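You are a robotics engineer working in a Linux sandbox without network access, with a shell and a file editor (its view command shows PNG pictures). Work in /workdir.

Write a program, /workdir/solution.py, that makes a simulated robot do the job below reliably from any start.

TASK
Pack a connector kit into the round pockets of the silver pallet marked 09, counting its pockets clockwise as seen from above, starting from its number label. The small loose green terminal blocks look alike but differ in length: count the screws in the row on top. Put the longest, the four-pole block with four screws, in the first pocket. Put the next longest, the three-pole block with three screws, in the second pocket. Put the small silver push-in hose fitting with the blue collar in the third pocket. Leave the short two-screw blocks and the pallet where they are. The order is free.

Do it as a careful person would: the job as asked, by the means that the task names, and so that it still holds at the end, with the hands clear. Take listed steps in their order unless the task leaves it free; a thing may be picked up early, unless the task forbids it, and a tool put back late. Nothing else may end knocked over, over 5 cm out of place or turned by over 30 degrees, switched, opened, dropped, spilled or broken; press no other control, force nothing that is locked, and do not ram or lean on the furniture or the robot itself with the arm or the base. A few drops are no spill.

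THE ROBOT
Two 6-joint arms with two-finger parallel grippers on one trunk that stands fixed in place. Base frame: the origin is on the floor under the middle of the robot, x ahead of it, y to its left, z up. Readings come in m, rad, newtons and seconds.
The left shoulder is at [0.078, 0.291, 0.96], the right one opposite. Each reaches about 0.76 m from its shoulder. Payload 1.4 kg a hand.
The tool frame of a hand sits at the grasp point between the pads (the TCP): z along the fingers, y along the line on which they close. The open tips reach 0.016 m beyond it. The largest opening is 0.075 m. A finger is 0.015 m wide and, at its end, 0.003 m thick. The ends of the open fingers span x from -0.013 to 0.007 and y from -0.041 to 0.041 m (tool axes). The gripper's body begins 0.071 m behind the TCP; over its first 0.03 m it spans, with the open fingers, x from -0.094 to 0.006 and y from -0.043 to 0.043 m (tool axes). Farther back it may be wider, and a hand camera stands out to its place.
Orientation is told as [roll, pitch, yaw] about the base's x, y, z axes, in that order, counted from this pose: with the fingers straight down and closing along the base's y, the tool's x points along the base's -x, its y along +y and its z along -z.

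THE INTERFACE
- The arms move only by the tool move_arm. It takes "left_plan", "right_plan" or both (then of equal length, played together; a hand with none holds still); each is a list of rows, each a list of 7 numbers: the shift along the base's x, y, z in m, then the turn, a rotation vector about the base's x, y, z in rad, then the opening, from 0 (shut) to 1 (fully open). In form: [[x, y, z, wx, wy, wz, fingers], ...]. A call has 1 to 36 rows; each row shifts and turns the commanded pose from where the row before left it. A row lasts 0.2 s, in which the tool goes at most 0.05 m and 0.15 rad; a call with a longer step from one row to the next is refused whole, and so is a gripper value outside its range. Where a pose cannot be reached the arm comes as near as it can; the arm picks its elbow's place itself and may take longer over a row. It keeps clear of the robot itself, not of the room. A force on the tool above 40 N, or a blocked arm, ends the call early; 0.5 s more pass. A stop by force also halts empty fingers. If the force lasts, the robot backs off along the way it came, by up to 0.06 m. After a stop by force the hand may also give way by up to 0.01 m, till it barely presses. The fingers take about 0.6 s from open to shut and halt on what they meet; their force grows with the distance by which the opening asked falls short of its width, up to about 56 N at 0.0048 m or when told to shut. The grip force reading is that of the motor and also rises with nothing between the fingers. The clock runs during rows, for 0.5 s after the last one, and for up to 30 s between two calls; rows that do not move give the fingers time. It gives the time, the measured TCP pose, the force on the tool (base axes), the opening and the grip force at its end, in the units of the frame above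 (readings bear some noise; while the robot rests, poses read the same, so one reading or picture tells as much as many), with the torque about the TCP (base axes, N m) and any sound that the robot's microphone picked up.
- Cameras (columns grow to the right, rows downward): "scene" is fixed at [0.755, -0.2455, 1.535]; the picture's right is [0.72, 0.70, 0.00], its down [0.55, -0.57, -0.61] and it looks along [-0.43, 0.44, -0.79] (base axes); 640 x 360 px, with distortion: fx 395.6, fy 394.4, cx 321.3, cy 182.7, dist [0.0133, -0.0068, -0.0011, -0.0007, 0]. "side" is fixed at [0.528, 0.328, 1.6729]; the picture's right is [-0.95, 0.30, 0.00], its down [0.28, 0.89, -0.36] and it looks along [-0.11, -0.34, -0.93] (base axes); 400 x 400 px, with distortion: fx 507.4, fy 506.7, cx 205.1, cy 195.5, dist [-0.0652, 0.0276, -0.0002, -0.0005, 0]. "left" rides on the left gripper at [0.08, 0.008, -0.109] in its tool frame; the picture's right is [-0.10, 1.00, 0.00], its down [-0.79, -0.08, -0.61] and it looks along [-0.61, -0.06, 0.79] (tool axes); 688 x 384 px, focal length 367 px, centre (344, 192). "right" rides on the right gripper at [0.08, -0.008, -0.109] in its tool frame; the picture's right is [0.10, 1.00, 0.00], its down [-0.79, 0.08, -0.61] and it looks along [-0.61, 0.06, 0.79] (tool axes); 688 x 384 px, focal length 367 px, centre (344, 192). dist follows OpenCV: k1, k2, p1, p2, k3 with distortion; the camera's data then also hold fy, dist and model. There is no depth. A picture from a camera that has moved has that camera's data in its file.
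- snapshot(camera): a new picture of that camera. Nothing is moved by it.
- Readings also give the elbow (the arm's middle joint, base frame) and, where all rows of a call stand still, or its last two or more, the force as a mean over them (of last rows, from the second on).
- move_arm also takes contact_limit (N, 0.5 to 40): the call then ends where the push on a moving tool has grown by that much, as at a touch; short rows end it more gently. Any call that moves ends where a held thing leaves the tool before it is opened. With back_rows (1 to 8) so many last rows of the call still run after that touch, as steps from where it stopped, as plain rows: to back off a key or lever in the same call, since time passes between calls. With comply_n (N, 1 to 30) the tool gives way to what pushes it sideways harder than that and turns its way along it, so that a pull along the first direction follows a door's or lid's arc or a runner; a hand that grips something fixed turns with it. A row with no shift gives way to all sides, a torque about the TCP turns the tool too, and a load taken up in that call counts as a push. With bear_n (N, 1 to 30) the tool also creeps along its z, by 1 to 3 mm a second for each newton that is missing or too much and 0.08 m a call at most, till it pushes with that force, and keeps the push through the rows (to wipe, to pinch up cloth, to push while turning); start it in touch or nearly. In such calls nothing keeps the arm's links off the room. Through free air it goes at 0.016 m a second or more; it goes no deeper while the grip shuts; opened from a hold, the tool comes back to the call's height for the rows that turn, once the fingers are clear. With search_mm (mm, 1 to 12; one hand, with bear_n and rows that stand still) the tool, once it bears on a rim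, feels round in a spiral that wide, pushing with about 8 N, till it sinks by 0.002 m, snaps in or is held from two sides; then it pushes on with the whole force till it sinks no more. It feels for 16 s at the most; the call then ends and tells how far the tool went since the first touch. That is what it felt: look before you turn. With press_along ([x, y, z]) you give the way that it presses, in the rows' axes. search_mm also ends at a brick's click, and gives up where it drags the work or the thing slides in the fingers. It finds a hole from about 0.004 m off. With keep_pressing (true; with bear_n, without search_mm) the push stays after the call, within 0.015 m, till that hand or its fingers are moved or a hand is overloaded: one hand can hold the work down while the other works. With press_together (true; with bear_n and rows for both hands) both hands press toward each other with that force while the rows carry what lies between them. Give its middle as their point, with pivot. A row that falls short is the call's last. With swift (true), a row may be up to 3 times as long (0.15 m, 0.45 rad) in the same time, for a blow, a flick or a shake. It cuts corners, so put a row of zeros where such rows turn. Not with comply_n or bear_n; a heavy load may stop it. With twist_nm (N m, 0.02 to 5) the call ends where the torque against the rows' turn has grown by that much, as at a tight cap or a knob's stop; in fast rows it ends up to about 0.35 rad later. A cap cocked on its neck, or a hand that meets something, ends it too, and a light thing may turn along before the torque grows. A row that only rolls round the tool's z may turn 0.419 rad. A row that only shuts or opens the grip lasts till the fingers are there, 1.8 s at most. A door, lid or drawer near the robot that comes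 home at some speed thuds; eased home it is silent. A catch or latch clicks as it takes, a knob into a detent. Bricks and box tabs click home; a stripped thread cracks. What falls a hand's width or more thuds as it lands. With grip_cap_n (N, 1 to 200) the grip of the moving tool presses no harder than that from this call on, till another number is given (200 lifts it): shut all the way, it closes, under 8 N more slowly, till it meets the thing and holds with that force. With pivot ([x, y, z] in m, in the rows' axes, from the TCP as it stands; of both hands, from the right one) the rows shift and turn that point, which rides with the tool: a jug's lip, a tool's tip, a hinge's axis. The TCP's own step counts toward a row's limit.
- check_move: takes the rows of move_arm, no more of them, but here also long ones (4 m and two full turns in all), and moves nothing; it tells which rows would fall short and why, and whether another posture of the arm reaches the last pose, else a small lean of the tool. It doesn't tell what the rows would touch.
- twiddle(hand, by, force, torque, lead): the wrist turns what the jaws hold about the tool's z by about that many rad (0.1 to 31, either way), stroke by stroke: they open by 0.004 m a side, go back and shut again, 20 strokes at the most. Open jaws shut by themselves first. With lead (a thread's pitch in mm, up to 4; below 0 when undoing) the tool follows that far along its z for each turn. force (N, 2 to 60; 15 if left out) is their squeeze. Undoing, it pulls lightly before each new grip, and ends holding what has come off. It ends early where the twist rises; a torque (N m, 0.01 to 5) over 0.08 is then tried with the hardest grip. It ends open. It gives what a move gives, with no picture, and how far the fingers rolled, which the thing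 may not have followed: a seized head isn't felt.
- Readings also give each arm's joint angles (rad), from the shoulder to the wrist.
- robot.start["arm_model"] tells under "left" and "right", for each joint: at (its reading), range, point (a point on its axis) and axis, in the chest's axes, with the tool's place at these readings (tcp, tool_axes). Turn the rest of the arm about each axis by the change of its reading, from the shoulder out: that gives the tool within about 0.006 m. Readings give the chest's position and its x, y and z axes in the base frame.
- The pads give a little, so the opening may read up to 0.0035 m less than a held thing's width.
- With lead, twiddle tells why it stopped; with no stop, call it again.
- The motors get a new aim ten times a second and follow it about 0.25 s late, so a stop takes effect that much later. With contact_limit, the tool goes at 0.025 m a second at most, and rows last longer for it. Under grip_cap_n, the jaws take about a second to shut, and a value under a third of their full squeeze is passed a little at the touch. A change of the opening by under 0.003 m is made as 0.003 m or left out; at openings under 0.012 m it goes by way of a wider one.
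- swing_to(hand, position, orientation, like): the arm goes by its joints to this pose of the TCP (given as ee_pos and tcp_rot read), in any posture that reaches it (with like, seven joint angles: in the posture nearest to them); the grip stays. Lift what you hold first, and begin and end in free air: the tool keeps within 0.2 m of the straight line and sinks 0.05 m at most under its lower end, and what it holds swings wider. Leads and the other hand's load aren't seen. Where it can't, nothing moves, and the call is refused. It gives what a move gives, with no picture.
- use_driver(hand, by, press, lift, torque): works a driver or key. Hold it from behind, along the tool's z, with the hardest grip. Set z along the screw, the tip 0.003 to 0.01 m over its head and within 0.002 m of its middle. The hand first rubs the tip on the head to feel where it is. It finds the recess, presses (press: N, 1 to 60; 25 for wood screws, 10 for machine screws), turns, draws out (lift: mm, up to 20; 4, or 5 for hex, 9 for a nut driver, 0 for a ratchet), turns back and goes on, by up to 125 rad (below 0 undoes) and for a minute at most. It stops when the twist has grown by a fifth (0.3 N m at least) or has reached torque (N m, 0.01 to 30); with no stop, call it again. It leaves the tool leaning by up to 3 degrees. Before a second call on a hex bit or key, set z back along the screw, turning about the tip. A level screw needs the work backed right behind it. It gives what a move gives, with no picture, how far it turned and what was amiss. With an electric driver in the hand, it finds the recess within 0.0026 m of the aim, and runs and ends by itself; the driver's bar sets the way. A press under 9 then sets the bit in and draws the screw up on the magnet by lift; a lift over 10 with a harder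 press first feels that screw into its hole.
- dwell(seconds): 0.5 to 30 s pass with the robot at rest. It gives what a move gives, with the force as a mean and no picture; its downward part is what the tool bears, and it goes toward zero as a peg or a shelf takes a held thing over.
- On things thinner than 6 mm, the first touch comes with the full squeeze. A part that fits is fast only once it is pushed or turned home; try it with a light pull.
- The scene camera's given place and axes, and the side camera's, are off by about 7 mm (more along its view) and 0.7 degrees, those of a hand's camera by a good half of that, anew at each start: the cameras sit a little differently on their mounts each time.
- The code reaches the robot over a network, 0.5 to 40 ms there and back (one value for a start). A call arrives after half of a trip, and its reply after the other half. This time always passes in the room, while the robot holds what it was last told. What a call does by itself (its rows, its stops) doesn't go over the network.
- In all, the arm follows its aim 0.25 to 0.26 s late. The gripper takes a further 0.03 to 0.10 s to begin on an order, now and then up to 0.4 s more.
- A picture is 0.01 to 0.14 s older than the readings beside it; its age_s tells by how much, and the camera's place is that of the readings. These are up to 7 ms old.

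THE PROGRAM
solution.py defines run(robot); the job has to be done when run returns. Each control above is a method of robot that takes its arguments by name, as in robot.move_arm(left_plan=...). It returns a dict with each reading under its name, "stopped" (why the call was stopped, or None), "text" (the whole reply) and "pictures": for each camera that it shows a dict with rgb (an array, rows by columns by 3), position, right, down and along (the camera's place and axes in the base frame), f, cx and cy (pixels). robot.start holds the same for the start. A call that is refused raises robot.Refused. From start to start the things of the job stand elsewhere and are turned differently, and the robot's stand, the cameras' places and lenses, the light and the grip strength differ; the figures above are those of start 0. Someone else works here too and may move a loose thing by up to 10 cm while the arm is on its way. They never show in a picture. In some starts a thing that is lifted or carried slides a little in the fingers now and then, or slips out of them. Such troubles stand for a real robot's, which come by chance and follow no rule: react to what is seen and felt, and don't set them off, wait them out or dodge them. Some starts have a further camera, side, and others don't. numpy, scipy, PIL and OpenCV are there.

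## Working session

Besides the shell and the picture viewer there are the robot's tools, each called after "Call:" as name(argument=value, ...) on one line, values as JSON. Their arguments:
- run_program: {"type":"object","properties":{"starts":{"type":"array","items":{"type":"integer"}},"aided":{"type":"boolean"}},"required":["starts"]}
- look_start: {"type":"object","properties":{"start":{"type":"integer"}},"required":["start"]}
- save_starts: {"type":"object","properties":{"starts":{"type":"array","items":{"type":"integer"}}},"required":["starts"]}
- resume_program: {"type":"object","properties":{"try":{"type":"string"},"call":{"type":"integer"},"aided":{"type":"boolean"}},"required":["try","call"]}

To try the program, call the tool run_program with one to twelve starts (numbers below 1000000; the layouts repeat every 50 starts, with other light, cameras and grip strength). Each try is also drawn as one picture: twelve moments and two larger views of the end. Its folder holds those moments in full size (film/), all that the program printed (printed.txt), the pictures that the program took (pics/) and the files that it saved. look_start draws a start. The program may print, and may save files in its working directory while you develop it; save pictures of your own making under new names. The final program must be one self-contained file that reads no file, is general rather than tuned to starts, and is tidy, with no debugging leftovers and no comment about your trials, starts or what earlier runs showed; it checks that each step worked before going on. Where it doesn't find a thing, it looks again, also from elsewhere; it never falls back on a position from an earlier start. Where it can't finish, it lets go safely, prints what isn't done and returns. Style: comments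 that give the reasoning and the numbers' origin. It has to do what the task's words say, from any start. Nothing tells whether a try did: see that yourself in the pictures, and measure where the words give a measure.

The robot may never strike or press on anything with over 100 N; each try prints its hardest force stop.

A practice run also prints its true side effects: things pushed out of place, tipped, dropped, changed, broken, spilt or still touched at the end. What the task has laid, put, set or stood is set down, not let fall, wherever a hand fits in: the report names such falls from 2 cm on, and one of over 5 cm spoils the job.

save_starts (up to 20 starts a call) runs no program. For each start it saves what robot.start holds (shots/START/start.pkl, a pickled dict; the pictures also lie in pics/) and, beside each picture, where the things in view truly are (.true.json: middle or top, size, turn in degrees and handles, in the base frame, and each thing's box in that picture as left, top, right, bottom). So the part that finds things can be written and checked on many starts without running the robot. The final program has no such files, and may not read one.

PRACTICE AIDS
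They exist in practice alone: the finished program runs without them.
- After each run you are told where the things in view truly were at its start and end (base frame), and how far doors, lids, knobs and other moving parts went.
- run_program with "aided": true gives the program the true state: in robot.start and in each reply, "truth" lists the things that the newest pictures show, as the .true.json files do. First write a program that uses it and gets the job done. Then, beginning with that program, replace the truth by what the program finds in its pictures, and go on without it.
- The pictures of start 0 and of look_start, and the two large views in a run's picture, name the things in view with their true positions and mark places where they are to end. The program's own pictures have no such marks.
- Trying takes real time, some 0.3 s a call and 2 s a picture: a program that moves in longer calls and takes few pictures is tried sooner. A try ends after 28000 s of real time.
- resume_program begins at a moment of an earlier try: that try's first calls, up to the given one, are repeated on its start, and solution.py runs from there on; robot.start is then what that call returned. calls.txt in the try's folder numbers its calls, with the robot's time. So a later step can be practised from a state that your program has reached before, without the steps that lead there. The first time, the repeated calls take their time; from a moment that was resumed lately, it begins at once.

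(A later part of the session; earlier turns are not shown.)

```bash
cd /workdir && sed -e 's/ thre\[.*//' runs/017_start19/log.txt | awk '$1>170' | grep -v "pallet\| to \[" | cut -c1-190 | head -50; echo; sed -e 's/ four\[.*//' runs/017_start35/log.txt | grep -n "PLAN\|SLIDE" | cut -c1-170 | sed -n '1,12p;60,76p'
```

```text
 176.0 SNAP 97 left four[741. -12. 787.]
 176.0  seen | kept two(680,-116,0°,0,d23) thr(741,4,-170°,0,d27)
 180.0 SNAP 99 left four[741. -12. 787.]
 180.0  seen | kept two(680,-116,0°,0,d23) thr(741,4,-170°,0,d27)
 182.3 SNAP 101 left four[741. -12. 787.]
 182.3  seen | kept two(680,-116,0°,0,d23) thr(741,4,-170°,0,d27)
 185.2 SNAP 103 left four[741. -12. 787.]
 185.2  seen | kept two(680,-116,0°,0,d23) thr(741,4,-170°,0,d27)
 196.9 SNAP 106 right four[741. -12. 787.]
 196.9  seen | kept two(680,-116,0°,0,d23) thr(741,4,-170°,0,d27)
 199.2 SNAP 108 right four[741. -12. 787.]
 199.2  seen | kept two(680,-116,0°,0,d23) thr(741,4,-170°,0,d27)
 202.0 SNAP 110 right four[741. -12. 787.]
 202.0  seen | kept two(680,-116,0°,0,d23) thr(741,4,-170°,0,d27)
 214.0 SNAP 113 left four[741. -12. 787.]
 214.0  seen | kept two(680,-116,0°,0,d23) thr(741,4,-170°,0,d27)
 217.6 SNAP 115 left four[741. -12. 787.]
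 217.6  seen | kept two(680,-116,0°,0,d23) thr(741,4,-170°,0,d27)
 220.2 SNAP 117 left four[741. -12. 787.]
 220.2  seen | kept two(680,-116,0°,0,d23) thr(741,4,-170°,0,d27)
 223.7 SNAP 119 left four[741. -12. 787.]
 223.7  seen | kept two(680,-116,0°,0,d23) thr(741,4,-170°,0,d27)
 232.8 SNAP 122 right four[741. -12. 787.]
 232.8  seen | kept two(680,-116,0°,0,d23) thr(741,4,-170°,0,d27)
 236.4 SNAP 124 right four[741. -12. 787.]
 236.4  seen | kept two(680,-116,0°,0,d23) thr(741,4,-170°,0,d27)
 238.8 SNAP 126 right four[741. -12. 787.]
 238.8  seen | kept two(680,-116,0°,0,d23) thr(741,4,-170°,0,d27)
 242.1 SNAP 128 right four[741. -12. 787.]
 242.1  seen | kept two(680,-116,0°,0,d23) thr(741,4,-170°,0,d27)
 250.8 SNAP 131 left four[741. -12. 787.]
 250.8  seen | kept two(680,-116,0°,0,d23) thr(741,4,-170°,0,d27)
 253.1 SNAP 133 left four[741. -12. 787.]
 253.1  seen | kept two(680,-116,0°,0,d23) thr(741,4,-170°,0,d27)
 256.0 SNAP 135 left four[741. -12. 787.]
 256.0  seen | kept two(680,-116,0°,0,d23) thr(741,4,-170°,0,d27)
 267.5 SNAP 138 right four[741. -12. 787.]
 267.5  seen | kept two(680,-116,0°,0,d23) thr(741,4,-170°,0,d27)
 269.8 SNAP 140 right four[741. -12. 787.]
 269.8  seen | kept two(680,-116,0°,0,d23) thr(741,4,-170°,0,d27)
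 272.7 SNAP 142 right four[741. -12. 787.]
 272.7  seen | kept two(680,-116,0°,0,d23) thr(741,4,-170°,0,d27)
 284.6 SNAP 145 left four[741. -12. 787.]
 284.6  seen | kept two(680,-116,0°,0,d23) thr(741,4,-170°,0,d27)
 288.2 SNAP 147 left four[741. -12. 787.]
 288.2  seen | kept two(680,-116,0°,0,d23) thr(741,4,-170°,0,d27)
 290.8 SNAP 149 left four[741. -12. 787.]
 290.8  seen | kept two(680,-116,0°,0,d23) thr(741,4,-170°,0,d27)
 294.5 SNAP 151 left four[741. -12. 787.]
 294.5  seen | kept two(680,-116,0°,0,d23) thr(741,4,-170°,0,d27)

43:  41.2 PLAN 0.012 0.009 fit(624,-1,-125°,0,d26) ('left', 'right') None
44:  41.2 PLAN 0.006 0.009 fit(624,-1,-125°,0,d26) ('left', 'right') None
45:  41.2 PLAN 0.006 0.005 fit(624,-1,-125°,0,d26) ('left', 'right') None
46:  41.2 SLIDE 0.012 0.009 fit(624,-1,-125°,0,d26) None
47:  41.2 SLIDE 0.006 0.009 fit(624,-1,-125°,0,d26) None
48:  41.2 SLIDE 0.006 0.005 fit(624,-1,-125°,0,d26) None
49:  41.2 PLAN 0.012 0.009 thr(595,-49,0°,0,d34) ('left', 'right') ('left', 'cost 6.2 pitch 46 twist -5', array([561.9, 148.1, 811. ]))
60:  61.6 PLAN 0.012 0.009 thr(594,-50,-1°,0,d26) ['left'] ('left', 'cost 5.8 pitch 44 twist -5', array([562.4, 147.7, 811. ]))
98:  99.4 PLAN 0.012 0.009 fit(624,-2,-150°,0,d27) ('left', 'right') None
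99:  99.4 PLAN 0.006 0.009 fit(624,-2,-150°,0,d27) ('left', 'right') None
100:  99.4 PLAN 0.006 0.005 fit(624,-2,-150°,0,d27) ('left', 'right') None
101:  99.4 SLIDE 0.012 0.009 fit(624,-2,-150°,0,d27) None
255: 223.1 SLIDE 0.012 0.009 fit?(591,90,35°,0,d29) None
256: 223.1 SLIDE 0.006 0.009 fit?(591,90,35°,0,d29) None
257: 223.1 SLIDE 0.006 0.005 fit?(591,90,35°,0,d29) None
279: 246.9 PLAN 0.012 0.009 fit(623,-5,5°,0,d27) ['left'] None
280: 246.9 PLAN 0.006 0.009 fit(623,-5,5°,0,d27) ['left'] None
281: 246.9 PLAN 0.006 0.005 fit(623,-5,5°,0,d27) ['left'] None
282: 246.9 PLAN 0.012 0.009 fit(623,-5,5°,0,d27) ('left', 'right') None
283: 246.9 PLAN 0.006 0.009 fit(623,-5,5°,0,d27) ('left', 'right') None
284: 246.9 PLAN 0.006 0.005 fit(623,-5,5°,0,d27) ('left', 'right') None
285: 246.9 SLIDE 0.012 0.009 fit(623,-5,5°,0,d27) None
286: 246.9 SLIDE 0.006 0.009 fit(623,-5,5°,0,d27) None
287: 246.9 SLIDE 0.006 0.005 fit(623,-5,5°,0,d27) None
288: 246.9 PLAN 0.012 0.009 fit?(591,90,35°,0,d29) ('left', 'right') None
289: 246.9 PLAN 0.006 0.009 fit?(591,90,35°,0,d29) ('left', 'right') None
290: 246.9 PLAN 0.006 0.005 fit?(591,90,35°,0,d29) ('left', 'right') None
291: 246.9 SLIDE 0.012 0.009 fit?(591,90,35°,0,d29) None
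292: 246.9 SLIDE 0.006 0.009 fit?(591,90,35°,0,d29) None
```

```bash
cd /workdir && grep -h HELD runs/017_*/log.txt | awk '{$1="";print}' | cut -c1-60 | sed 's/believed.*//' | paste - - - - | head -50
```

```text
 HELD chk fit [ 2.8 -1.5] 182 	 HELD chk fit [3. 7.] 190 	 HELD chk fit [ 1.7 -4.8] 128 	 HELD rel fit [ 1.6 -6.2] 131 
 HELD chk thr [ 0.5 13.8] 1556 	 HELD chk thr [ 0.1 14. ] 1608 	 HELD chk thr [6.9 6.2] 1624 	 HELD rel thr [5. 7.3] 1508 
 HELD chk fit [-1.3 -1.9] 239 	 HELD chk fit [-0.7 -2.1] 246 	 HELD chk fit [-19.6 -12.5] 572 	 HELD rel fit [-11.1 0.2] 337 
 HELD chk fou [ 4.2 -2.9] 2109 	 HELD chk fou [ 3.7 -2.7] 2082 	 HELD chk fou [ 3.1 -4. ] 1947 	 HELD rel fou [ 3.7 -6.4] 1954 
 HELD chk thr [ 0.1 -2.2] 1246 	 HELD chk thr [-0.1 -1.4] 1217 	 HELD chk thr [-0.5 -5.4] 1318 	 HELD rel thr [-1.1 -5.2] 1253 
 HELD chk thr [-1. -1.9] 1298 	 HELD chk thr [-2.2 -1.5] 1284 	 HELD chk fou [ 0.6 -11.9] 1801 	 HELD chk fou [ 1.1 -11.2] 1784 
 HELD chk fou [ 0.2 -16.1] 1783 	 HELD rel fou [ 1.2 -16.1] 1785 	 HELD chk fou [-2.3 -2.8] 1859 	 HELD chk fou [-1.5 -1.8] 1835 
 HELD chk fit [-3.6 3.9] 448 	 HELD chk fit [-3.1 3.8] 484 	 HELD chk fit [-2.3 -2.9] 296 	 HELD rel fit [-2.8 -2.1] 285 
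 HELD chk thr [0.9 8.8] 1489 	 HELD chk thr [-0.5 10.1] 1540 	 HELD chk thr [-1. 5.3] 1733 	 HELD rel thr [0.9 6.6] 1459 
 HELD chk fou [ 3. -5.6] 1638 	 HELD chk fou [ 3. -5.3] 1606 	 HELD chk fou [ 3. -5.9] 1631 	 HELD rel fou [ 3. -5.5] 1639 
 HELD chk fou [-1.2 -5.6] 1665 	 HELD chk fou [-0.9 -5.6] 1636 	 HELD chk fou [-1.4 1.1] 3104 	 HELD rel fou [-0.3 7.2] 2762 
 HELD chk fit [0.2 9.2] 437 	 HELD chk fit [0.1 9. ] 446 	 HELD chk fit [0.8 8.3] 421 	 HELD rel fit [0.7 9.6] 362 
 HELD chk fit [-0.4 1.9] 297 	 HELD chk fit [-0.1 -0.1] 249 	 HELD chk fit [-12.1 -1.4] 307 	 HELD rel fit [-0.6 8.3] 318 
 HELD chk thr [-2.9 -6.6] 1338 	 HELD chk thr [-3. -0.] 1560 	 HELD chk thr [-1.4 -5.9] 1538 	 HELD rel thr [-1.9 -5.8] 1457 
 HELD chk fou [ 0.3 -8. ] 1972 	 HELD chk fou [ 0.1 -7.9] 1936 	 HELD chk fou [ 0.1 -8.5] 1978 	 HELD rel fou [ 0.6 -7.3] 1938 
 HELD chk thr [-0.3 -1.3] 1262 	 HELD chk thr [-1. 2.9] 1461 	 HELD chk thr [-0.5 -4.9] 1248 	 HELD rel thr [-0.5 -5.1] 1278 
 HELD chk fou [2.6 4. ] 2010 	 HELD chk fou [2.1 5.3] 1951 	 HELD chk fou [2.1 5. ] 1981 	 HELD rel fou [3. 5.8] 1919 
 HELD chk fou [-0. 2.] 1540 	 HELD chk fou [0.2 1.5] 1502 	 HELD chk fou [-0.2 1.3] 1628 	 HELD rel fou [-0.2 1.6] 1703 
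 HELD chk fit [1.5 3.8] 253 	 HELD chk fit [1.7 2.3] 264 	 HELD chk fit [0.4 0.6] 274 	 HELD rel fit [-1.1 2.2] 294 
 HELD chk thr [-2.4 12. ] 1720 	 HELD chk thr [-1.3 12.1] 1692 	 HELD chk thr [3.6 2.3] 2853 	 HELD rel thr [2. 8.9] 2050 
 HELD chk fou [-0.9 4.4] 1751 	 HELD chk fou [-0.1 4. ] 1719 	 HELD chk fou [-0.7 4. ] 1761 	 HELD rel fou [-0.3 4.2] 1715 
 HELD chk fou [-1.5 1.3] 2104 	 HELD chk fou [-1.9 1.2] 2100 	 HELD chk fit [-0.9 -1.3] 282 	 HELD chk fit [-0.7 -1.2] 271 
 HELD chk fit [ 1.8 -3.1] 200 	 HELD rel fit [ 1.2 -2.9] 194 	 HELD chk fit [ 3.1 -3.4] 219 	 HELD chk fit [ 4. -3.5] 215 
 HELD chk fit [ 2.7 -4.7] 176 	 HELD rel fit [ 2.4 -5.2] 163 	 HELD chk fit [-1.4 -2.6] 372 	 HELD chk fit [-1.5 -3.7] 355 
 HELD chk fit [-0.3 -3.9] 380 	 HELD rel fit [ 0.8 -3.1] 409 	 HELD chk fou [ 4.2 -0.5] 1753 	 HELD chk fou [3.9 0.2] 1744 
 HELD chk fou [ 3.8 -1.5] 1811 	 HELD rel fou [4.6 0.2] 1710 	 HELD chk thr [-0.3 -5.2] 1319 	 HELD chk thr [-0.4 -4.9] 1332 
 HELD chk thr [-0.5 -5.1] 1364 	 HELD rel thr [-1.1 -6.3] 1372 	 HELD chk fou [-0.4 -3.5] 1595 	 HELD chk fou [ 0.3 -4. ] 1714 
 HELD chk fou [-1.3 -4.1] 1791 	 HELD rel fou [0.4 2. ] 1202 	 HELD chk thr [-0.2 1.8] 1131 	 HELD chk thr [-0.4 2. ] 1120 
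 HELD chk thr [0.8 3. ] 1313 	 HELD rel thr [0.9 2.5] 1288 	 HELD chk fit [0.9 1.3] 165 	 HELD chk fit [0.1 1.7] 162 
 HELD chk fit [0.7 7.8] 303 	 HELD rel fit [1.6 6.3] 249 	 HELD chk thr [-1.1 10.6] 1477 	 HELD chk thr [-2.1 10. ] 1529 
 HELD chk thr [-0.2 5.1] 1399 	 HELD rel thr [-0.8 2.7] 1318 	 HELD chk fou [ 3.5 -1.9] 2433 	 HELD chk fou [ 3.3 -1.3] 2388 
 HELD chk fou [ 4.7 -0.8] 2530 	 HELD rel fou [3.5 4.1] 2323 		
```

```bash
cd /workdir && ls && wc -l src/* && cat build.sh && cat src/a_geom.py src/b_things.py src/c_belief.py
```

```text
an.py
build.sh
ed.py
finger.pkl
fit_004_start22.pkl
fit_004_start9.pkl
kin.py
lib.py
mont.py
o1.txt
o2.txt
pics
replay.py
runs
shots
solution.py
src
src_ctx3
start0
t1.py
t10.py
t11.py
t12.py
t13.py
t14.py
t15.py
t16.py
t17.py
t18.py
t19.py
t2.py
t20.py
t21.py
t22.py
t23.py
t24.py
t25.py
t26.py
t27.py
t28.py
t3.py
t4.py
t5.py
t6.py
t7.py
t8.py
t9.py
v
vis0.py
x1.py
x2.py
x3.py
x4.py
  119 src/a_geom.py
  122 src/b_things.py
  152 src/c_belief.py
  343 src/d_vision.py
  167 src/e_arm.py
  142 src/f_world.py
  185 src/g_plan.py
  377 src/h_job.py
   75 src/z_dev.py
 1682 total
#!/bin/sh
cd /workdir
cat src/[a-h]_*.py > lib.py
if [ "$1" = final ]; then cp lib.py solution.py; else cat lib.py src/z_dev.py $1 > solution.py; fi
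python3 -c "import solution"
import contextlib
import copy
import itertools
from dataclasses import dataclass, replace

import cv2
import numpy as np
from scipy.linalg import block_diag
from scipy.ndimage import map_coordinates
from scipy.spatial.transform import Rotation

# ------------------------------------------------------------------ the robot
# Lengths in m, angles in rad, base frame unless said otherwise.

HANDS = ("left", "right")
SIDE = {"left": 1.0, "right": -1.0}
UP = np.array([0.0, 0.0, 1.0])
DOWN = np.diag([-1.0, 1.0, -1.0])  # tool axes at roll = pitch = yaw = 0
FULL_GAP = 0.075

# Link sizes, read off robot.start["arm_model"]; both arms are alike.
SHOULDER_OUT, UPPER_ARM, WRIST_LINK = 0.020, 0.264, 0.074
FOREARM = np.array([-0.060, 0.0, 0.245])
WRIST_TO_TCP = np.array([0.044, 0.0, 0.1663])
FOREARM_LENGTH = np.linalg.norm(FOREARM)
STRAIGHT_ELBOW = np.arctan2(-FOREARM[0], FOREARM[2])
# Joint ranges less a margin for the servos' lag. The elbow stays 0.27 rad
# short of straight, where the arm could no longer correct its reach.
JOINT_LOW = np.array([-1.6, -1.3, STRAIGHT_ELBOW + 0.27, -1.45, -1.2, -1.95])
JOINT_HIGH = np.array([1.6, 1.95, 2.75, 1.48, 1.2, 1.95])


def turn(vector):
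    return cv2.Rodrigues(np.asarray(vector, float))[0]


def rotvec(matrix):
    return Rotation.from_matrix(matrix).as_rotvec()


def rot_x(angle):
    c, s = np.cos(angle), np.sin(angle)
    return np.array([[1, 0, 0], [0, c, -s], [0, s, c]])


def rot_y(angle):
    c, s = np.cos(angle), np.sin(angle)
    return np.array([[c, 0, s], [0, 1, 0], [-s, 0, c]])


def rot_z(angle):
    c, s = np.cos(angle), np.sin(angle)
    return np.array([[c, -s, 0], [s, c, 0], [0, 0, 1]])


def wrap(angle, period=2 * np.pi):
    return (angle + period / 2) % period - period / 2


def tool_axes(yaw, pitch, bank=0.0):
    """Fingers leaning forward by pitch toward the heading yaw; without bank, they close level."""
    return rot_z(yaw) @ rot_x(bank) @ rot_y(-pitch) @ DOWN


def arm_root(hand):
    return np.array([0.06, 0.3 * SIDE[hand], 0.96])


def heading(hand, point):
    away = np.asarray(point)[:2] - arm_root(hand)[:2]
    return np.arctan2(away[1], away[0])


def reach(hand, point):
    return np.linalg.norm(np.asarray(point)[:2] - arm_root(hand)[:2])


def nearer_hand(point):
    return min(HANDS, key=lambda hand: reach(hand, point))


def forward(hand, q):
    """TCP and tool axes for the angles base, shoulder, elbow, wrist pitch, yaw, roll."""
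    base = rot_z(q[0])
    upper = base @ rot_y(q[1])
    lower = upper @ rot_y(q[2])
    wrist = lower @ rot_y(q[3])
    axes = wrist @ rot_x(-q[4]) @ rot_z(q[5])
    point = (arm_root(hand) + SHOULDER_OUT * base[:, 0] + UPPER_ARM * upper[:, 2]
             + lower @ FOREARM + WRIST_LINK * wrist[:, 2] + axes @ WRIST_TO_TCP)
    return point, axes


def inverse(hand, point, axes, least_elbow=STRAIGHT_ELBOW):
    """Closed-form inverse of forward(). Beyond reach, the wrist falls short toward the shoulder."""
    wrist = point - axes @ WRIST_TO_TCP - arm_root(hand)
    base = np.arctan2(wrist[1], wrist[0])
    local = rot_z(-base) @ axes
    lean = np.arctan2(local[0, 2], local[2, 2]) % (2 * np.pi)
    out = np.hypot(wrist[0], wrist[1]) - SHOULDER_OUT - WRIST_LINK * np.sin(lean)
    up = wrist[2] - WRIST_LINK * np.cos(lean)
    cosine = (out**2 + up**2 - UPPER_ARM**2 - FOREARM_LENGTH**2) / (2 * UPPER_ARM * FOREARM_LENGTH)
    bend = max(np.arccos(np.clip(cosine, -1, 1)), least_elbow - STRAIGHT_ELBOW)
    shoulder = np.arctan2(out, up) - np.arctan2(FOREARM_LENGTH * np.sin(bend),
                                                UPPER_ARM + FOREARM_LENGTH * np.cos(bend))
    elbow = bend + STRAIGHT_ELBOW
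    yaw = np.arcsin(np.clip(local[1, 2], -1, 1))
    rest = (rot_y(lean) @ rot_x(-yaw)).T @ local
    return np.array([base, shoulder, elbow, lean - shoulder - elbow, yaw, np.arctan2(rest[1, 0], rest[0, 0])])


def nominal_mount(hand):
    """The hand camera's place and axes (right, down, along) in the tool frame, as specified."""
    s = SIDE[hand]
    axes = [[-0.0975 * s, -0.7870, -0.6092], [0.9952, -0.0771 * s, -0.0597 * s], [0, -0.6121, 0.7908]]
    return np.array([0.080, 0.008 * s, -0.110]), Rotation.from_matrix(axes).as_matrix()


MOUNT = {hand: nominal_mount(hand) for hand in HANDS}


# ----------------------------------------------------------------- the things
# Sizes were measured in calibrated pictures of the hand cameras.

BENCH_Z, PALLET_TOP, POCKET_FLOOR = 0.780, 0.815, 0.811
WORK_AREA = np.array([[0.30, -0.45], [0.85, 0.45]])  # what the arms reach of the bench

# Pallet frame: origin amid the four pockets, x toward the number label. Seen
# from above, clockwise leads from +x to -y, which gives the pockets' order.
POCKETS = np.array([[1, -1], [-1, -1], [-1, 1], [1, 1]]) * [0.0348, 0.0592]
POCKET_RADIUS = 0.021
LABEL = np.array([[0.046, -0.017], [0.054, 0.023]])  # corners of the print on the label
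TOP_PLATE = np.array([0.058, 0.085])  # half sizes
PALLET_FOOT = np.array([[-0.068, -0.086], [0.064, 0.101]])  # corners of the black base

POLE_PITCH, BLOCK_DEPTH, BLOCK_HEIGHT = 0.00508, 0.0135, 0.014  # the green body, without pins
PINS = 0.0045  # what pins and screw heads add to the depth
SCREW_ROW = 0.0018  # the row on top lies this far off the middle
FITTING_LENGTH, FITTING_RADIUS, COLLAR_RADIUS, COLLAR_LENGTH = 0.020, 0.0062, 0.0055, 0.003

KIT = {"four-pole block": 0, "three-pole block": 1, "fitting": 2}  # and the index of its pocket


def place_points(points, pose, floor=0.0):
    """Points of a thing that stands at pose (x, y, yaw) on that floor."""
    return points @ rot_z(pose[2]).T + [pose[0], pose[1], floor]


def seen_from(pose, xy):
    """Bench positions in the frame of a thing at pose (x, y, yaw)."""
    return (np.asarray(xy)[..., :2] - pose[:2]) @ rot_z(pose[2])[:2, :2]


def circle(radius, count):
    angle = np.arange(count) * 2 * np.pi / count
    return radius * np.c_[np.cos(angle), np.sin(angle), np.zeros(count)]


def box(low, high):
    return np.array(list(itertools.product(*zip(low, high))), float)


@dataclass(frozen=True, eq=False)
class Shape:
    """One way for a part to rest. Its origin lies on the floor, under its middle."""
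    name: str
    colour: str
    painted: np.ndarray  # corners of the coloured body
    size: tuple  # along x, y, z; it is best gripped across y
    poles: int = 0  # screws that show on top
    fallen: bool = False

    @property
    def radius(self):
        return np.hypot(*self.size[:2]) / 2


def all_shapes():
    shapes = []
    for poles, name in ((2, "two-pole block"), (3, "three-pole block"), (4, "four-pole block")):
        length = poles * POLE_PITCH
        x, y = BLOCK_DEPTH / 2, length / 2
        # On the side away from the pins, the last 4.5 mm are undercut by 4 mm.
        flat = np.vstack([box([-x, -y, 0], [x - 0.0045, y, BLOCK_HEIGHT]),
                          box([-x, -y, 0.004], [x, y, BLOCK_HEIGHT])])
        shapes.append(Shape(name, "green", flat, (BLOCK_DEPTH + PINS, length, BLOCK_HEIGHT), poles))
        for size in ((BLOCK_HEIGHT, length, BLOCK_DEPTH), (BLOCK_DEPTH, BLOCK_HEIGHT, length)):
            corners = box([-size[0] / 2, -size[1] / 2, 0], [size[0] / 2, size[1] / 2, size[2]])
            shapes.append(Shape(name, "green", corners, size, fallen=True))
    width = 2 * FITTING_RADIUS
    collar = np.vstack([circle(COLLAR_RADIUS, 24) + UP * (FITTING_LENGTH - back) for back in (0, COLLAR_LENGTH)])
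    lying = (collar - UP * FITTING_LENGTH / 2) @ rot_y(np.pi / 2).T + UP * FITTING_RADIUS
    shapes.append(Shape("fitting", "blue", collar, (width, width, FITTING_LENGTH)))
    shapes.append(Shape("fitting", "blue", lying, (FITTING_LENGTH, width, width), fallen=True))
    return shapes


SHAPES = all_shapes()


@dataclass(eq=False)
class Part:
    """A loose part as last seen."""
    shape: Shape
    pose: np.ndarray  # x, y, yaw
    floor: float
    distance: float  # of the camera that saw it
    whole: bool  # nothing hid it

    @property
    def place(self):
        return np.r_[self.pose[:2], self.floor]

    @property
    def middle(self):
        return self.place + UP * self.shape.size[2] / 2

    @property
    def is_sure(self):
        """From 0.3 m a pole is 6 px long, enough to count even through a soft lens."""
        return self.whole and self.distance < 0.3

    @property
    def is_round(self):
        return self.shape.name == "fitting" and not self.shape.fallen


# A finger's silhouette in the tool frame, in mm, with y counted from the pad:
# down the outer edge on the camera's side, round the tip, up the inner back edge.
FINGER_EDGE = 1e-3 * np.array([
    [5.5, 23.2, -50.5], [5.5, 20.5, -43.5], [5.5, 17.5, -36.5], [5.5, 14.5, -29.5], [5.5, 11.5, -22.5],
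    [5.5, 8.9, -16.5], [5.5, 6.9, -10.5], [5.5, 6.0, -5.5], [5.5, 5.1, -0.5], [5.5, 4.2, 4.5],
    [5.5, 3.4, 8.5], [5.5, 2.8, 12.0], [5.5, 1.0, 13.3], [-7.1, -0.1, 12.0], [-9.9, -0.2, 8.5],
    [-13.2, -0.2, 4.5], [-17.4, -0.2, -0.5], [-21.7, 0.0, -5.5], [-26.3, 0.3, -10.5],
    [-31.8, 0.7, -16.5], [-37.3, 1.1, -22.5], [-43.7, 1.6, -29.5]])
FINGER_TIP = 12  # index of the tip in FINGER_EDGE


def both_fingers(points, gap):
    points = points + [0, gap / 2, 0]
    return np.array([points, points * [1, -1, 1]])


# ------------------------------------------------- pictures and what they tell
# The readings miss the true hand by up to 20 mm and 4 degrees. Nearly all of
# that is a constant offset in each joint and in the camera's mount, so one
# Kalman filter learns these 12 errors per arm along with the places of the
# pallet and of the part in work.

JOINT_ERROR = [0.015, 0.012, 0.012, 0.040, 0.020, 0.030]  # standard deviations
MOUNT_ERROR = [0.004, 0.003, 0.0045, 0.006, 0.006, 0.006]
VIEW_SLOP = [0.0007] * 3 + [0.002] * 3  # what that model leaves unexplained in a picture
EDGE_BIAS = 0.8  # px; blur makes all outlines of a picture a little too wide or too narrow
BASE_PLAY = 0.0026  # backlash of the base joint, to each side
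GRIPPER_ROW = 315  # the gripper's body fills the picture below this row


class View:
    """A hand camera's picture and the state of the arm that took it."""

    def __init__(self, hand, picture, play, gap):
        self.hand, self.gap = hand, gap
        self.focal = picture["f"]
        self.centre = np.array([picture["cx"], picture["cy"]]) - 0.5
        frame = np.column_stack([picture["right"], picture["down"], picture["along"]])
        axes = Rotation.from_matrix(frame).as_matrix() @ MOUNT[hand][1].T
        self.q = inverse(hand, picture["position"] - axes @ MOUNT[hand][0], axes)
        self.q[0] -= play

        rgb = picture["rgb"].astype(np.float32)
        self.gray = np.log(rgb.mean(2) + 8)
        # The brighter half of any picture is bare gray bench, so it gives the white point.
        rgb = cv2.GaussianBlur(rgb, (0, 0), 0.6)
        pixels = rgb[:GRIPPER_ROW:4, ::4].reshape(-1, 3)
        bright = pixels[pixels.mean(1) >= np.percentile(pixels.mean(1), 60)]
        bright = bright[bright.max(1) <= max(250, np.percentile(bright.max(1), 20))] + 1
        white = np.median(bright / bright.mean(1, keepdims=True), axis=0)
        red, green, blue = np.moveaxis(np.log(rgb / white + 0.08 * np.median(bright)), 2, 0)
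        # Scaled so that the parts' plastic reads about 1; the bench stays under 0.25.
        self.colour = {"green": (green - (red + blue) / 2 - abs(red - blue) / 4) / 0.28,
                       "blue": (blue - np.maximum(red, green)) / 0.45}


class Camera:
    """Where a view was taken from, given an arm's 12 errors."""

    def __init__(self, view, errors, slop=np.zeros(6)):
        self.view = view
        place, axes = MOUNT[view.hand]
        self.mount = place + errors[6:9], turn(errors[9:12]) @ axes
        tcp, tool = forward(view.hand, view.q + errors[:6])
        self.place = tcp + tool @ self.mount[0] + slop[:3]
        self.axes = turn(slop[3:]) @ tool @ self.mount[1]

    def project(self, points, on_tool=False):
        place, axes = self.mount if on_tool else (self.place, self.axes)
        local = (points - place) @ axes
        return local[..., :2] / np.maximum(local[..., 2:], 0.01) * self.view.focal + self.view.centre

    def hit(self, pixel, z):
        """The point at height z that shows at this pixel; far off if the ray doesn't sink."""
        ray = self.axes @ np.r_[(pixel - self.view.centre) / self.view.focal, 1]
        return self.place + ray * (z - self.place[2]) / min(ray[2], -1e-3)

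    def clear_field(self):
        """1 where the picture shows the room, 0 on and near the gripper and the border."""
        clear = np.zeros(self.view.gray.shape, np.uint8)
        clear[:GRIPPER_ROW] = 1
        roots = np.array([[-0.080, 0.002, -0.068], [0.006, 0.034, -0.075]])
        for finger in both_fingers(np.vstack([FINGER_EDGE, roots]), self.view.gap):
            cv2.fillPoly(clear, [self.project(finger, on_tool=True).round().astype(np.int32)], 0)
        return cv2.erode(clear, np.ones((7, 7), np.uint8), borderValue=0).astype(np.float32)


def sample(image, pixels):
    """Interpolated values; 0 outside the picture."""
    return map_coordinates(image, [pixels[..., 1], pixels[..., 0]], order=1)


class Belief:
    """Mean and covariance of both arms' errors and of two poses (x, y, yaw)."""
    SLOTS = {"left": np.arange(12), "right": np.arange(12, 24),
             "pallet": np.arange(24, 27), "part": np.arange(27, 30)}

    def __init__(self):
        self.mean = np.zeros(30)
        self.cov = np.diag(np.r_[(JOINT_ERROR + MOUNT_ERROR) * 2, np.ones(6)] ** 2)

    def __getitem__(self, name):
        return self.mean[self.SLOTS[name]]

    def camera(self, view):
        return Camera(view, self[view.hand])

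    def restart(self, name, pose):
        """Take pose as a mere guess, good to 3 cm and 0.1 rad."""
        slot = self.SLOTS[name]
        self.mean[slot] = pose
        self.cov[slot, :] = self.cov[:, slot] = 0
        self.cov[slot, slot] = np.array([0.03, 0.03, 0.1]) ** 2

    def drift(self, hand, travel):
        """The offsets change a little with posture, so recent pictures count for more."""
        slot = self.SLOTS[hand][:6]
        self.cov[slot, slot] += 0.0015**2 * abs(travel)

    def accept(self, fit):
        """Carry a finished fit over to all that is correlated with it."""
        slot, size = fit.slot, len(fit.slot)
        prior = self.cov[np.ix_(slot, slot)]
        gain = np.linalg.solve(prior, self.cov[slot]).T
        self.mean += gain @ (fit.values[:size] - self.mean[slot])
        self.cov += gain @ (fit.cov[:size, :size] - prior) @ gain.T
        self.cov = (self.cov + self.cov.T) / 2


class Fit:
    """Fits one arm's errors and one thing's pose to one view, with the belief as prior.

    A model is a function of (camera, the thing's pose, edge bias in px).
    """

    def __init__(self, belief, view, name):
        self.view = view
        self.slot = np.r_[belief.SLOTS[view.hand], belief.SLOTS[name]]
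        self.prior = np.r_[belief.mean[self.slot], np.zeros(7)]
        self.cov = block_diag(belief.cov[np.ix_(self.slot, self.slot)], np.diag(np.r_[VIEW_SLOP, EDGE_BIAS] ** 2))
        self.root = np.linalg.cholesky(self.cov)
        self.shift = np.zeros(len(self.prior))  # from the prior, in standard deviations

    @property
    def values(self):
        return self.prior + self.root @ self.shift

    @property
    def surprise(self):
        return np.linalg.norm(self.shift)

    def evaluate(self, model, shift=None):
        values = self.values if shift is None else self.prior + self.root @ shift
        return model(Camera(self.view, values[:12], values[15:21]), values[12:15], values[21])

    def solve(self, misfit, rounds):
        """Gauss-Newton on a misfit in standard deviations; Cauchy weights mute outliers."""
        unit = np.eye(len(self.shift))
        for _ in range(rounds):
            error = self.evaluate(misfit)
            slope = np.array([self.evaluate(misfit, self.shift + 1e-4 * step) - error for step in unit]) / 1e-4
            weighted = slope / (1 + (error / max(1.0, 2 * np.median(abs(error)))) ** 2)
            information = unit + weighted @ slope.T
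            self.shift = self.shift - np.linalg.solve(information, self.shift + weighted @ error)
        self.cov = self.root @ np.linalg.solve(information, self.root.T)
        return self.evaluate(misfit)
```

```bash
cd /workdir && cat src/d_vision.py
```

```text
# --------------------------------------------------------------- fitting edges
# Fingers and pocket rims are both darker inside than outside. An outline is a
# model that gives pixels on such an edge and the unit normals toward the bright side.

def with_normals(pixels, ahead, bias):
    along = ahead - pixels
    along /= np.linalg.norm(along, axis=1, keepdims=True) + 1e-12
    normals = along[:, ::-1] * [-1, 1]
    return pixels + bias * normals, normals


def finger_outline(camera, pose, bias):
    along = np.vstack([np.gradient(FINGER_EDGE[:FINGER_TIP], axis=0), [0, -0.003, 0],
                       np.gradient(FINGER_EDGE[FINGER_TIP + 1:], axis=0)])
    points = both_fingers(FINGER_EDGE, camera.view.gap).reshape(-1, 3)
    ahead = points + 0.01 * np.vstack([along, -along * [1, -1, 1]])
    return with_normals(camera.project(points, True), camera.project(ahead, True), 0.3 * bias)


RIMS = np.vstack([circle(POCKET_RADIUS, 36) + np.r_[pocket, 0] for pocket in POCKETS])
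RIMS_AHEAD = RIMS + 0.01 * np.tile(np.cross(UP, circle(POCKET_RADIUS, 36)), (4, 1))


def rim_outline(camera, pose, bias):
    # The brightness step lies 0.7 px inside the rim on average.
    return with_normals(camera.project(place_points(RIMS, pose, PALLET_TOP)),
                        camera.project(place_points(RIMS_AHEAD, pose, PALLET_TOP)), bias - 0.7)


def edge_directions(gray, blur):
    """The brightness gradient, scaled so that faint and strong edges count nearly alike."""
    smooth = cv2.GaussianBlur(gray, (0, 0), blur)
    gradient = np.array([cv2.Sobel(smooth, -1, 1, 0), cv2.Sobel(smooth, -1, 0, 1)]) / 8
    return gradient / (np.hypot(*gradient) + 0.02)


def rough_matches(fit, outline, clear):
    """Draws outlines from the prior, slides each over the picture and gives the best three."""
    shifts = np.random.default_rng(0).normal(size=(80, len(fit.shift))) * 1.1
    shifts[0] = 0
    drawn = [fit.evaluate(outline, shift) for shift in shifts]
    usable = sample(clear, drawn[0][0]) > 0.5
    if usable.sum() < 12:
        return []
    offsets = np.array([(pixels - drawn[0][0])[usable].mean(0) for pixels, _ in drawn])
    span = int(np.clip(3 * offsets.std(0).max(), 6, 70))
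    # One map for each of 16 normals: a sharp edge that faces that way scores, any other costs a little.
    x, y = edge_directions(fit.view.gray, 1.0) * clear
    strength, facing = x**2 + y**2, np.arctan2(y, x)
    maps = [np.pad(cv2.GaussianBlur(strength * (np.maximum(np.cos(facing - angle), 0) ** 6 - 0.1), (0, 0), 1.5), span)
            for angle in np.arange(16, dtype=np.float32) * np.float32(np.pi / 8)]
    height, width = clear.shape
    step = 1 + usable.sum() // 80
    matches = []
    for (pixels, normals), offset in zip(drawn, offsets):
        pixels = pixels - offset
        ways = (np.arctan2(normals[:, 1], normals[:, 0]) * 8 / np.pi).round().astype(int) % 16
        score = np.zeros((2 * span + 1,) * 2, np.float32)
        for (x, y), way in zip(pixels[::step].round().astype(int), ways[::step]):
            if 0 <= x < width and 0 <= y < height:
                score += maps[way][y:y + 2 * span + 1, x:x + 2 * span + 1]
        row, column = np.unravel_index(score.argmax(), score.shape)
        matches.append((score.max(), pixels + [column - span, row - span]))
    return [(pixels, usable) for _, pixels in sorted(matches, key=lambda match: -match[0])[:3]]


def fit_outline(fit, outline, clear):
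    """Gives the best fit, how many points lie on an edge and how many are in view."""
    gray = cv2.GaussianBlur(fit.view.gray, (0, 0), 0.7)
    best = None, 0, 0
    for goal, usable in rough_matches(fit, outline, clear):
        trial = copy.copy(fit)
        trial.solve(lambda *state: (outline(*state)[0] - goal)[usable].ravel() / 6, 3)
        for radius in (6, 4, 3, 2, 2):
            pixels, normals = trial.evaluate(outline)
            steps = np.arange(-radius - 0.5, radius + 0.51, 0.25)
            lines = pixels[:, None] + steps[:, None] * normals[:, None]
            profile = sample(gray, lines)
            rise = profile[:, 4:] - profile[:, :-4]  # over one pixel
            # While the search is wide, a strong edge must not outvote a near one.
            merit = np.minimum(rise, 0.1) + 0.1 * rise - 0.004 * abs(steps[2:-2]) if radius > 3 else rise
            found = pixels + steps[2:-2][merit.argmax(1), None] * normals
            in_view = sample(clear, lines).min(1) > 0.99
            weight = np.clip(rise.max(1) / 0.04, 0, 1) * in_view

            def off_edge(*state):
                return np.sum((outline(*state)[0] - found) * normals, axis=1)

            trial.solve(lambda *state: off_edge(*state) * weight / (radius / 2), 2)
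        hits = np.sum(weight * (abs(trial.evaluate(off_edge)) < 0.8))
        if hits > best[1]:
            best = trial, hits, in_view.sum()
    return best


def sight_fingers(belief, view):
    """Learns from the fingers' outline how the camera sits on the hand."""
    clear = np.zeros(view.gray.shape, np.float32)
    clear[:GRIPPER_ROW + 15] = 1
    fit, hits, in_view = fit_outline(Fit(belief, view, "part"), finger_outline, clear)
    good = hits > 0.7 * max(in_view, 30) and fit.surprise < 7
    if good:
        belief.accept(fit)
    return good


# ------------------------------------------------------------------ the pallet

def silver_field(camera):
    """The clear field less all that is coloured or near black, whose edges would outvote the faint rims."""
    gray = camera.view.gray
    bright = cv2.GaussianBlur(gray, (0, 0), 3) > np.percentile(gray, 85) - 0.8
    return camera.clear_field() * bright * (cv2.dilate(np.maximum(*camera.view.colour.values()), None) < 0.5)


def sight_pallet(belief, view, field=silver_field):
    """Updates the belief from the rims; gives how many of their points showed, 0 if they aren't as expected."""
    fit, hits, in_view = fit_outline(Fit(belief, view, "pallet"), rim_outline, field(belief.camera(view)))
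    if hits < 0.55 * max(in_view, 30) or fit.surprise > 7:
        return 0
    belief.accept(fit)
    return hits


def top_view(camera, image, z, cell):
    """The work area at height z as seen from straight above; rows are y, columns x."""
    x, y = np.meshgrid(*(np.arange(low, high, cell) for low, high in WORK_AREA.T))
    pixels = camera.project(np.dstack([x, y, np.full_like(x, z)])).astype(np.float32)
    return cv2.remap(image, pixels[..., 0], pixels[..., 1], cv2.INTER_LINEAR)


def guess_pallet(camera):
    """The pose, up to a half turn, at which four rings best match the pockets."""
    cell = 0.0015
    silver = cv2.erode(top_view(camera, silver_field(camera), PALLET_TOP, cell), np.ones((3, 3), np.uint8))
    x, y = edge_directions(top_view(camera, camera.view.gray, PALLET_TOP, cell), 0.7) * silver
    # With all angles doubled, edges along a ring add up and a straight edge cancels out.
    edges = (x + 1j * y) ** 2
    x, y = np.meshgrid(*[np.arange(-18, 19)] * 2)
    ring = np.exp(-((np.hypot(x, y) - POCKET_RADIUS / cell + 1) / 2) ** 2 + 2j * np.arctan2(y, x))
    rings = sum(cv2.filter2D(np.float32(part(edges)), -1, part(ring)) for part in (np.real, np.imag))
    # An arm that isn't calibrated yet stretches the pattern by up to a tenth.
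    rings = cv2.GaussianBlur(cv2.dilate(np.maximum(rings, 0) ** 2, np.ones((7, 7), np.uint8)), (0, 0), 1.5)
    # A ring may well lie where the view doesn't reach, so that counts for more than bare bench.
    rings = np.maximum(rings, 0.1 * rings.max() * (top_view(camera, camera.clear_field(), PALLET_TOP, cell) < 0.5))
    best = -np.inf, None
    for yaw in np.radians(np.arange(0, 180, 3)):
        steps = (POCKETS @ rot_z(yaw)[:2, :2].T / cell).round().astype(int)
        score = sum(np.roll(rings, -step[::-1], (0, 1)) for step in steps)
        row, column = np.unravel_index(score.argmax(), score.shape)
        if score.max() > best[0]:
            best = score.max(), np.r_[WORK_AREA[0] + cell * np.array([column, row]), yaw]
    return best[1]


def label_evidence(camera, pose):
    """Above 0 if the dark print lies on the +x side of pose, below 0 if on the other."""
    x, y = np.meshgrid(*(np.arange(low, high, 0.0005) for low, high in LABEL.T))
    patch = np.c_[x.ravel(), y.ravel(), np.zeros(x.size)]
    clear, contrast = camera.clear_field(), []
    for half_turn in (0, np.pi):
        pixels = camera.project(place_points(patch, pose + [0, 0, half_turn], PALLET_TOP))
        if sample(clear, pixels).min() < 0.5:
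            return 0.0
        contrast.append(np.diff(np.percentile(sample(camera.view.gray, pixels), [10, 90]))[0])
    return contrast[0] - contrast[1]


def floor_at(pallet, xy):
    local = seen_from(pallet, xy)
    if np.linalg.norm(local - POCKETS, axis=1).min() < POCKET_RADIUS - 0.005:
        return POCKET_FLOOR
    return PALLET_TOP if (abs(local) < TOP_PLATE).all() else BENCH_Z


# ------------------------------------------------------------------- the parts
# The coloured bodies are convex, so an outline is told by how far it extends in
# each of 24 directions. A direction whose farthest point is hidden is left out.

DIRECTIONS = circle(1.0, 24)[:, :2]


@dataclass
class Blob:
    colour: str
    centre: np.ndarray
    directions: np.ndarray
    extents: np.ndarray
    alone: bool  # unlike the things on boards and in trays, it has little colour round it


def find_blobs(camera):
    """The green and the blue patches of a view."""
    view, clear = camera.view, camera.clear_field()
    coloured = np.maximum(*view.colour.values()) > 0.35
    blobs = []
    for colour, strength in view.colour.items():
        # A glinting row of screws cuts a block's patch in two, by up to 6 px.
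        mask = cv2.morphologyEx((strength > 0.35).astype(np.uint8), cv2.MORPH_CLOSE, np.ones((7, 7), np.uint8))
        _, labels, stats, centres = cv2.connectedComponentsWithStats(mask)
        for label, (x, y, width, height, area) in enumerate(stats):
            if label == 0 or area < 12 or max(width, height) > 130:
                continue
            corner = np.maximum([x - 8, y - 8], 0)
            window = np.s_[corner[1]:y + height + 8, corner[0]:x + width + 8]
            own = (labels[window] == label).astype(np.uint8)
            near, around = (cv2.dilate(own, np.ones((size, size), np.uint8)) > 0 for size in (5, 15))
            if strength[window][own > 0].max() < 0.6:
                continue
            fine = cv2.resize(strength[window] * near, None, fx=4, fy=4, interpolation=cv2.INTER_LINEAR)
            points = (np.argwhere(fine > 0.4)[:, ::-1] + 0.5) / 4 - 0.5 + corner
            spread = points @ DIRECTIONS.T
            # Along a straight side, the whole side has to be in view.
            hidden = sample(clear, points) < 0.5
            seen = ~(hidden[:, None] & (spread > spread.max(0) - 0.5)).any(0)
            if seen.sum() >= 12:
                alone = coloured[window][around & ~near].mean() < 0.25
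                blobs.append(Blob(colour, centres[label], DIRECTIONS[seen], spread.max(0)[seen], alone))
    return blobs


def extent_error(blob, pixels):
    """By how many px the outline of these pixels passes the blob's, direction by direction."""
    return (pixels @ blob.directions.T).max(-2) - blob.extents


def screw_contrast(camera, part):
    """How much paler the top is on each screw than on the plastic beside it; the weakest counts."""
    poles = part.shape.poles
    y = (np.arange(2 * poles - 1) - poles + 1) * POLE_PITCH / 2
    row = np.c_[np.full_like(y, -SCREW_ROW), y, np.full_like(y, BLOCK_HEIGHT)]
    best = -1.0
    for nudge in itertools.product((-0.0007, 0, 0.0007), (-0.0007, 0, 0.0007), [0]):
        green = sample(camera.view.colour["green"], camera.project(place_points(row + nudge, part.pose, part.floor)))
        screws, between = green[::2], green[1::2]
        best = max(best, (between - np.maximum(screws[:-1], screws[1:])).min())
    return best


def barrel_contrast(camera, part):
    """How much the fitting's metal body differs from what lies to both sides of it."""
    axis = np.array([1.0, 0, 0]) if part.shape.fallen else UP
    middle = UP * part.shape.size[2] / 2
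    spine = place_points(middle + np.linspace(-0.008, 0.003, 8)[:, None] * axis, part.pose, part.floor)
    across = np.cross(spine[-1] - spine[0], spine[0] - camera.place)
    across *= FITTING_RADIUS / np.linalg.norm(across)
    steps = np.linspace(0.6, 1.4, 7)[:, None, None]
    sides = [sample(camera.view.gray, camera.project(spine + side * steps * across)) for side in (1, -1)]
    return min(abs(gray[2:] - gray[:-2]).max(0).mean() for gray in sides)


def match_shape(camera, blob, shape, floor):
    """For each of 72 yaws, the part that would show as this blob, and the misfit in px."""
    yaws = np.radians(np.arange(0, 360, 5))
    bodies = np.array([shape.painted @ rot_z(yaw).T for yaw in yaws]) + UP * floor
    middles = (bodies.max(1) + bodies.min(1)) / 2
    height = middles[0, 2]
    places = camera.hit(blob.centre, height) - middles
    design = np.c_[blob.directions, np.ones(len(blob.directions))]
    # Shift and edge bias are solved for; the extra row holds the bias near 0.
    solver = np.linalg.pinv(np.vstack([design, [0, 0, 2.0]]))[:, :-1]
    for _ in range(2):
        error = extent_error(blob, camera.project(bodies + places[:, None]))
        solved = error @ solver.T
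        pixels = camera.project(middles + places) - solved[:, :2]
        places = np.array([camera.hit(pixel, height) for pixel in pixels]) - middles
    misfit = np.sqrt(np.mean((error - solved @ design.T) ** 2, axis=1) + 0.15 * solved[:, 2] ** 2)
    distance = np.linalg.norm(places[0] + middles[0] - camera.place)
    whole = len(blob.directions) == len(DIRECTIONS)
    return [Part(shape, np.r_[place[:2], yaw], floor, distance, whole) for place, yaw in zip(places, yaws)], misfit


def identify(camera, blob, pallet):
    """The part that best explains a blob, or None.

    Blocks are told apart by their outline and by the screws on top, and a fitting
    that stands from one that lies by where its metal body shows.
    """
    best, best_cost = None, np.inf
    for floor in (BENCH_Z, POCKET_FLOOR, PALLET_TOP):
        spot = camera.hit(blob.centre, floor + 0.01)[:2]
        if (spot < WORK_AREA[0]).any() or (spot > WORK_AREA[1]).any():
            continue
        if floor > BENCH_Z and (abs(seen_from(pallet, spot)) > TOP_PLATE + 0.02).any():
            continue
        for shape in (shape for shape in SHAPES if shape.colour == blob.colour):
            parts, misfits = match_shape(camera, blob, shape, floor)
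            one_mm = 0.001 * camera.view.focal / parts[0].distance
            limit = min(misfits.min() + 0.6, max(1.2, one_mm))
            for part, misfit in zip(parts, misfits):
                if misfit > limit or floor_at(pallet, part.pose) != floor:
                    continue
                cost = misfit + 0.25 * shape.fallen
                if shape.poles:
                    cost -= 3 * np.clip(screw_contrast(camera, part), 0, 0.2)
                if shape.name == "fitting":
                    cost -= 3 * min(barrel_contrast(camera, part), 0.3)
                if cost < best_cost:
                    best, best_cost = part, cost
    return best


def offset_in_pocket(camera, shape, pallet, pocket):
    """How far from a pocket's middle the nearest patch of that shape's colour lies; infinite if none shows."""
    cell = 0.001
    steps = cell * np.arange(-30, 31)
    points = pocket + np.dstack(np.meshgrid(steps, steps, shape.painted[:, 2].mean()))
    shows = sample(camera.view.colour[shape.colour], camera.project(points)) > 0.5
    if shape.colour == "green":
        # Green boards lie behind the pallet, so green counts only against the pallet's own top.
        rays = points - camera.place
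        backdrop = camera.place + rays * (PALLET_TOP - camera.place[2]) / rays[..., 2:]
        shows &= (abs(seen_from(pallet, backdrop)) < TOP_PLATE - 0.002).all(2)
    # Closing fills the screws and the collar's bore; opening drops the rim, whose shadow may look blue.
    patches = np.uint8(shows)
    for operation in (cv2.MORPH_CLOSE, cv2.MORPH_OPEN):
        patches = cv2.morphologyEx(patches, operation, np.ones((5, 5), np.uint8))
    centres = cv2.connectedComponentsWithStats(patches)[3][1:]
    return min(np.linalg.norm(steps[0] + cell * centres, axis=1), default=np.inf)


def sight_part(belief, view, part):
    """Updates the belief from the part's outline, if it is where the belief expects it."""
    camera = belief.camera(view)
    expected = camera.project(place_points(part.shape.painted, belief["part"], part.floor)).mean(0)
    blobs = [blob for blob in find_blobs(camera) if blob.colour == part.shape.colour]
    if not blobs:
        return False
    blob = min(blobs, key=lambda blob: np.linalg.norm(blob.centre - expected))

    def misfit(camera, pose, bias):
        pixels = camera.project(place_points(part.shape.painted, pose, part.floor))
        return (extent_error(blob, pixels) + bias) / 1.5  # neighbouring directions err alike

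    fit = Fit(belief, view, "part")
    error = fit.solve(misfit, 6)
    good = fit.surprise < 6 and np.median(abs(error)) < 1.0
    if good:
        belief.accept(fit)
        part.pose = belief["part"]
    return good
```

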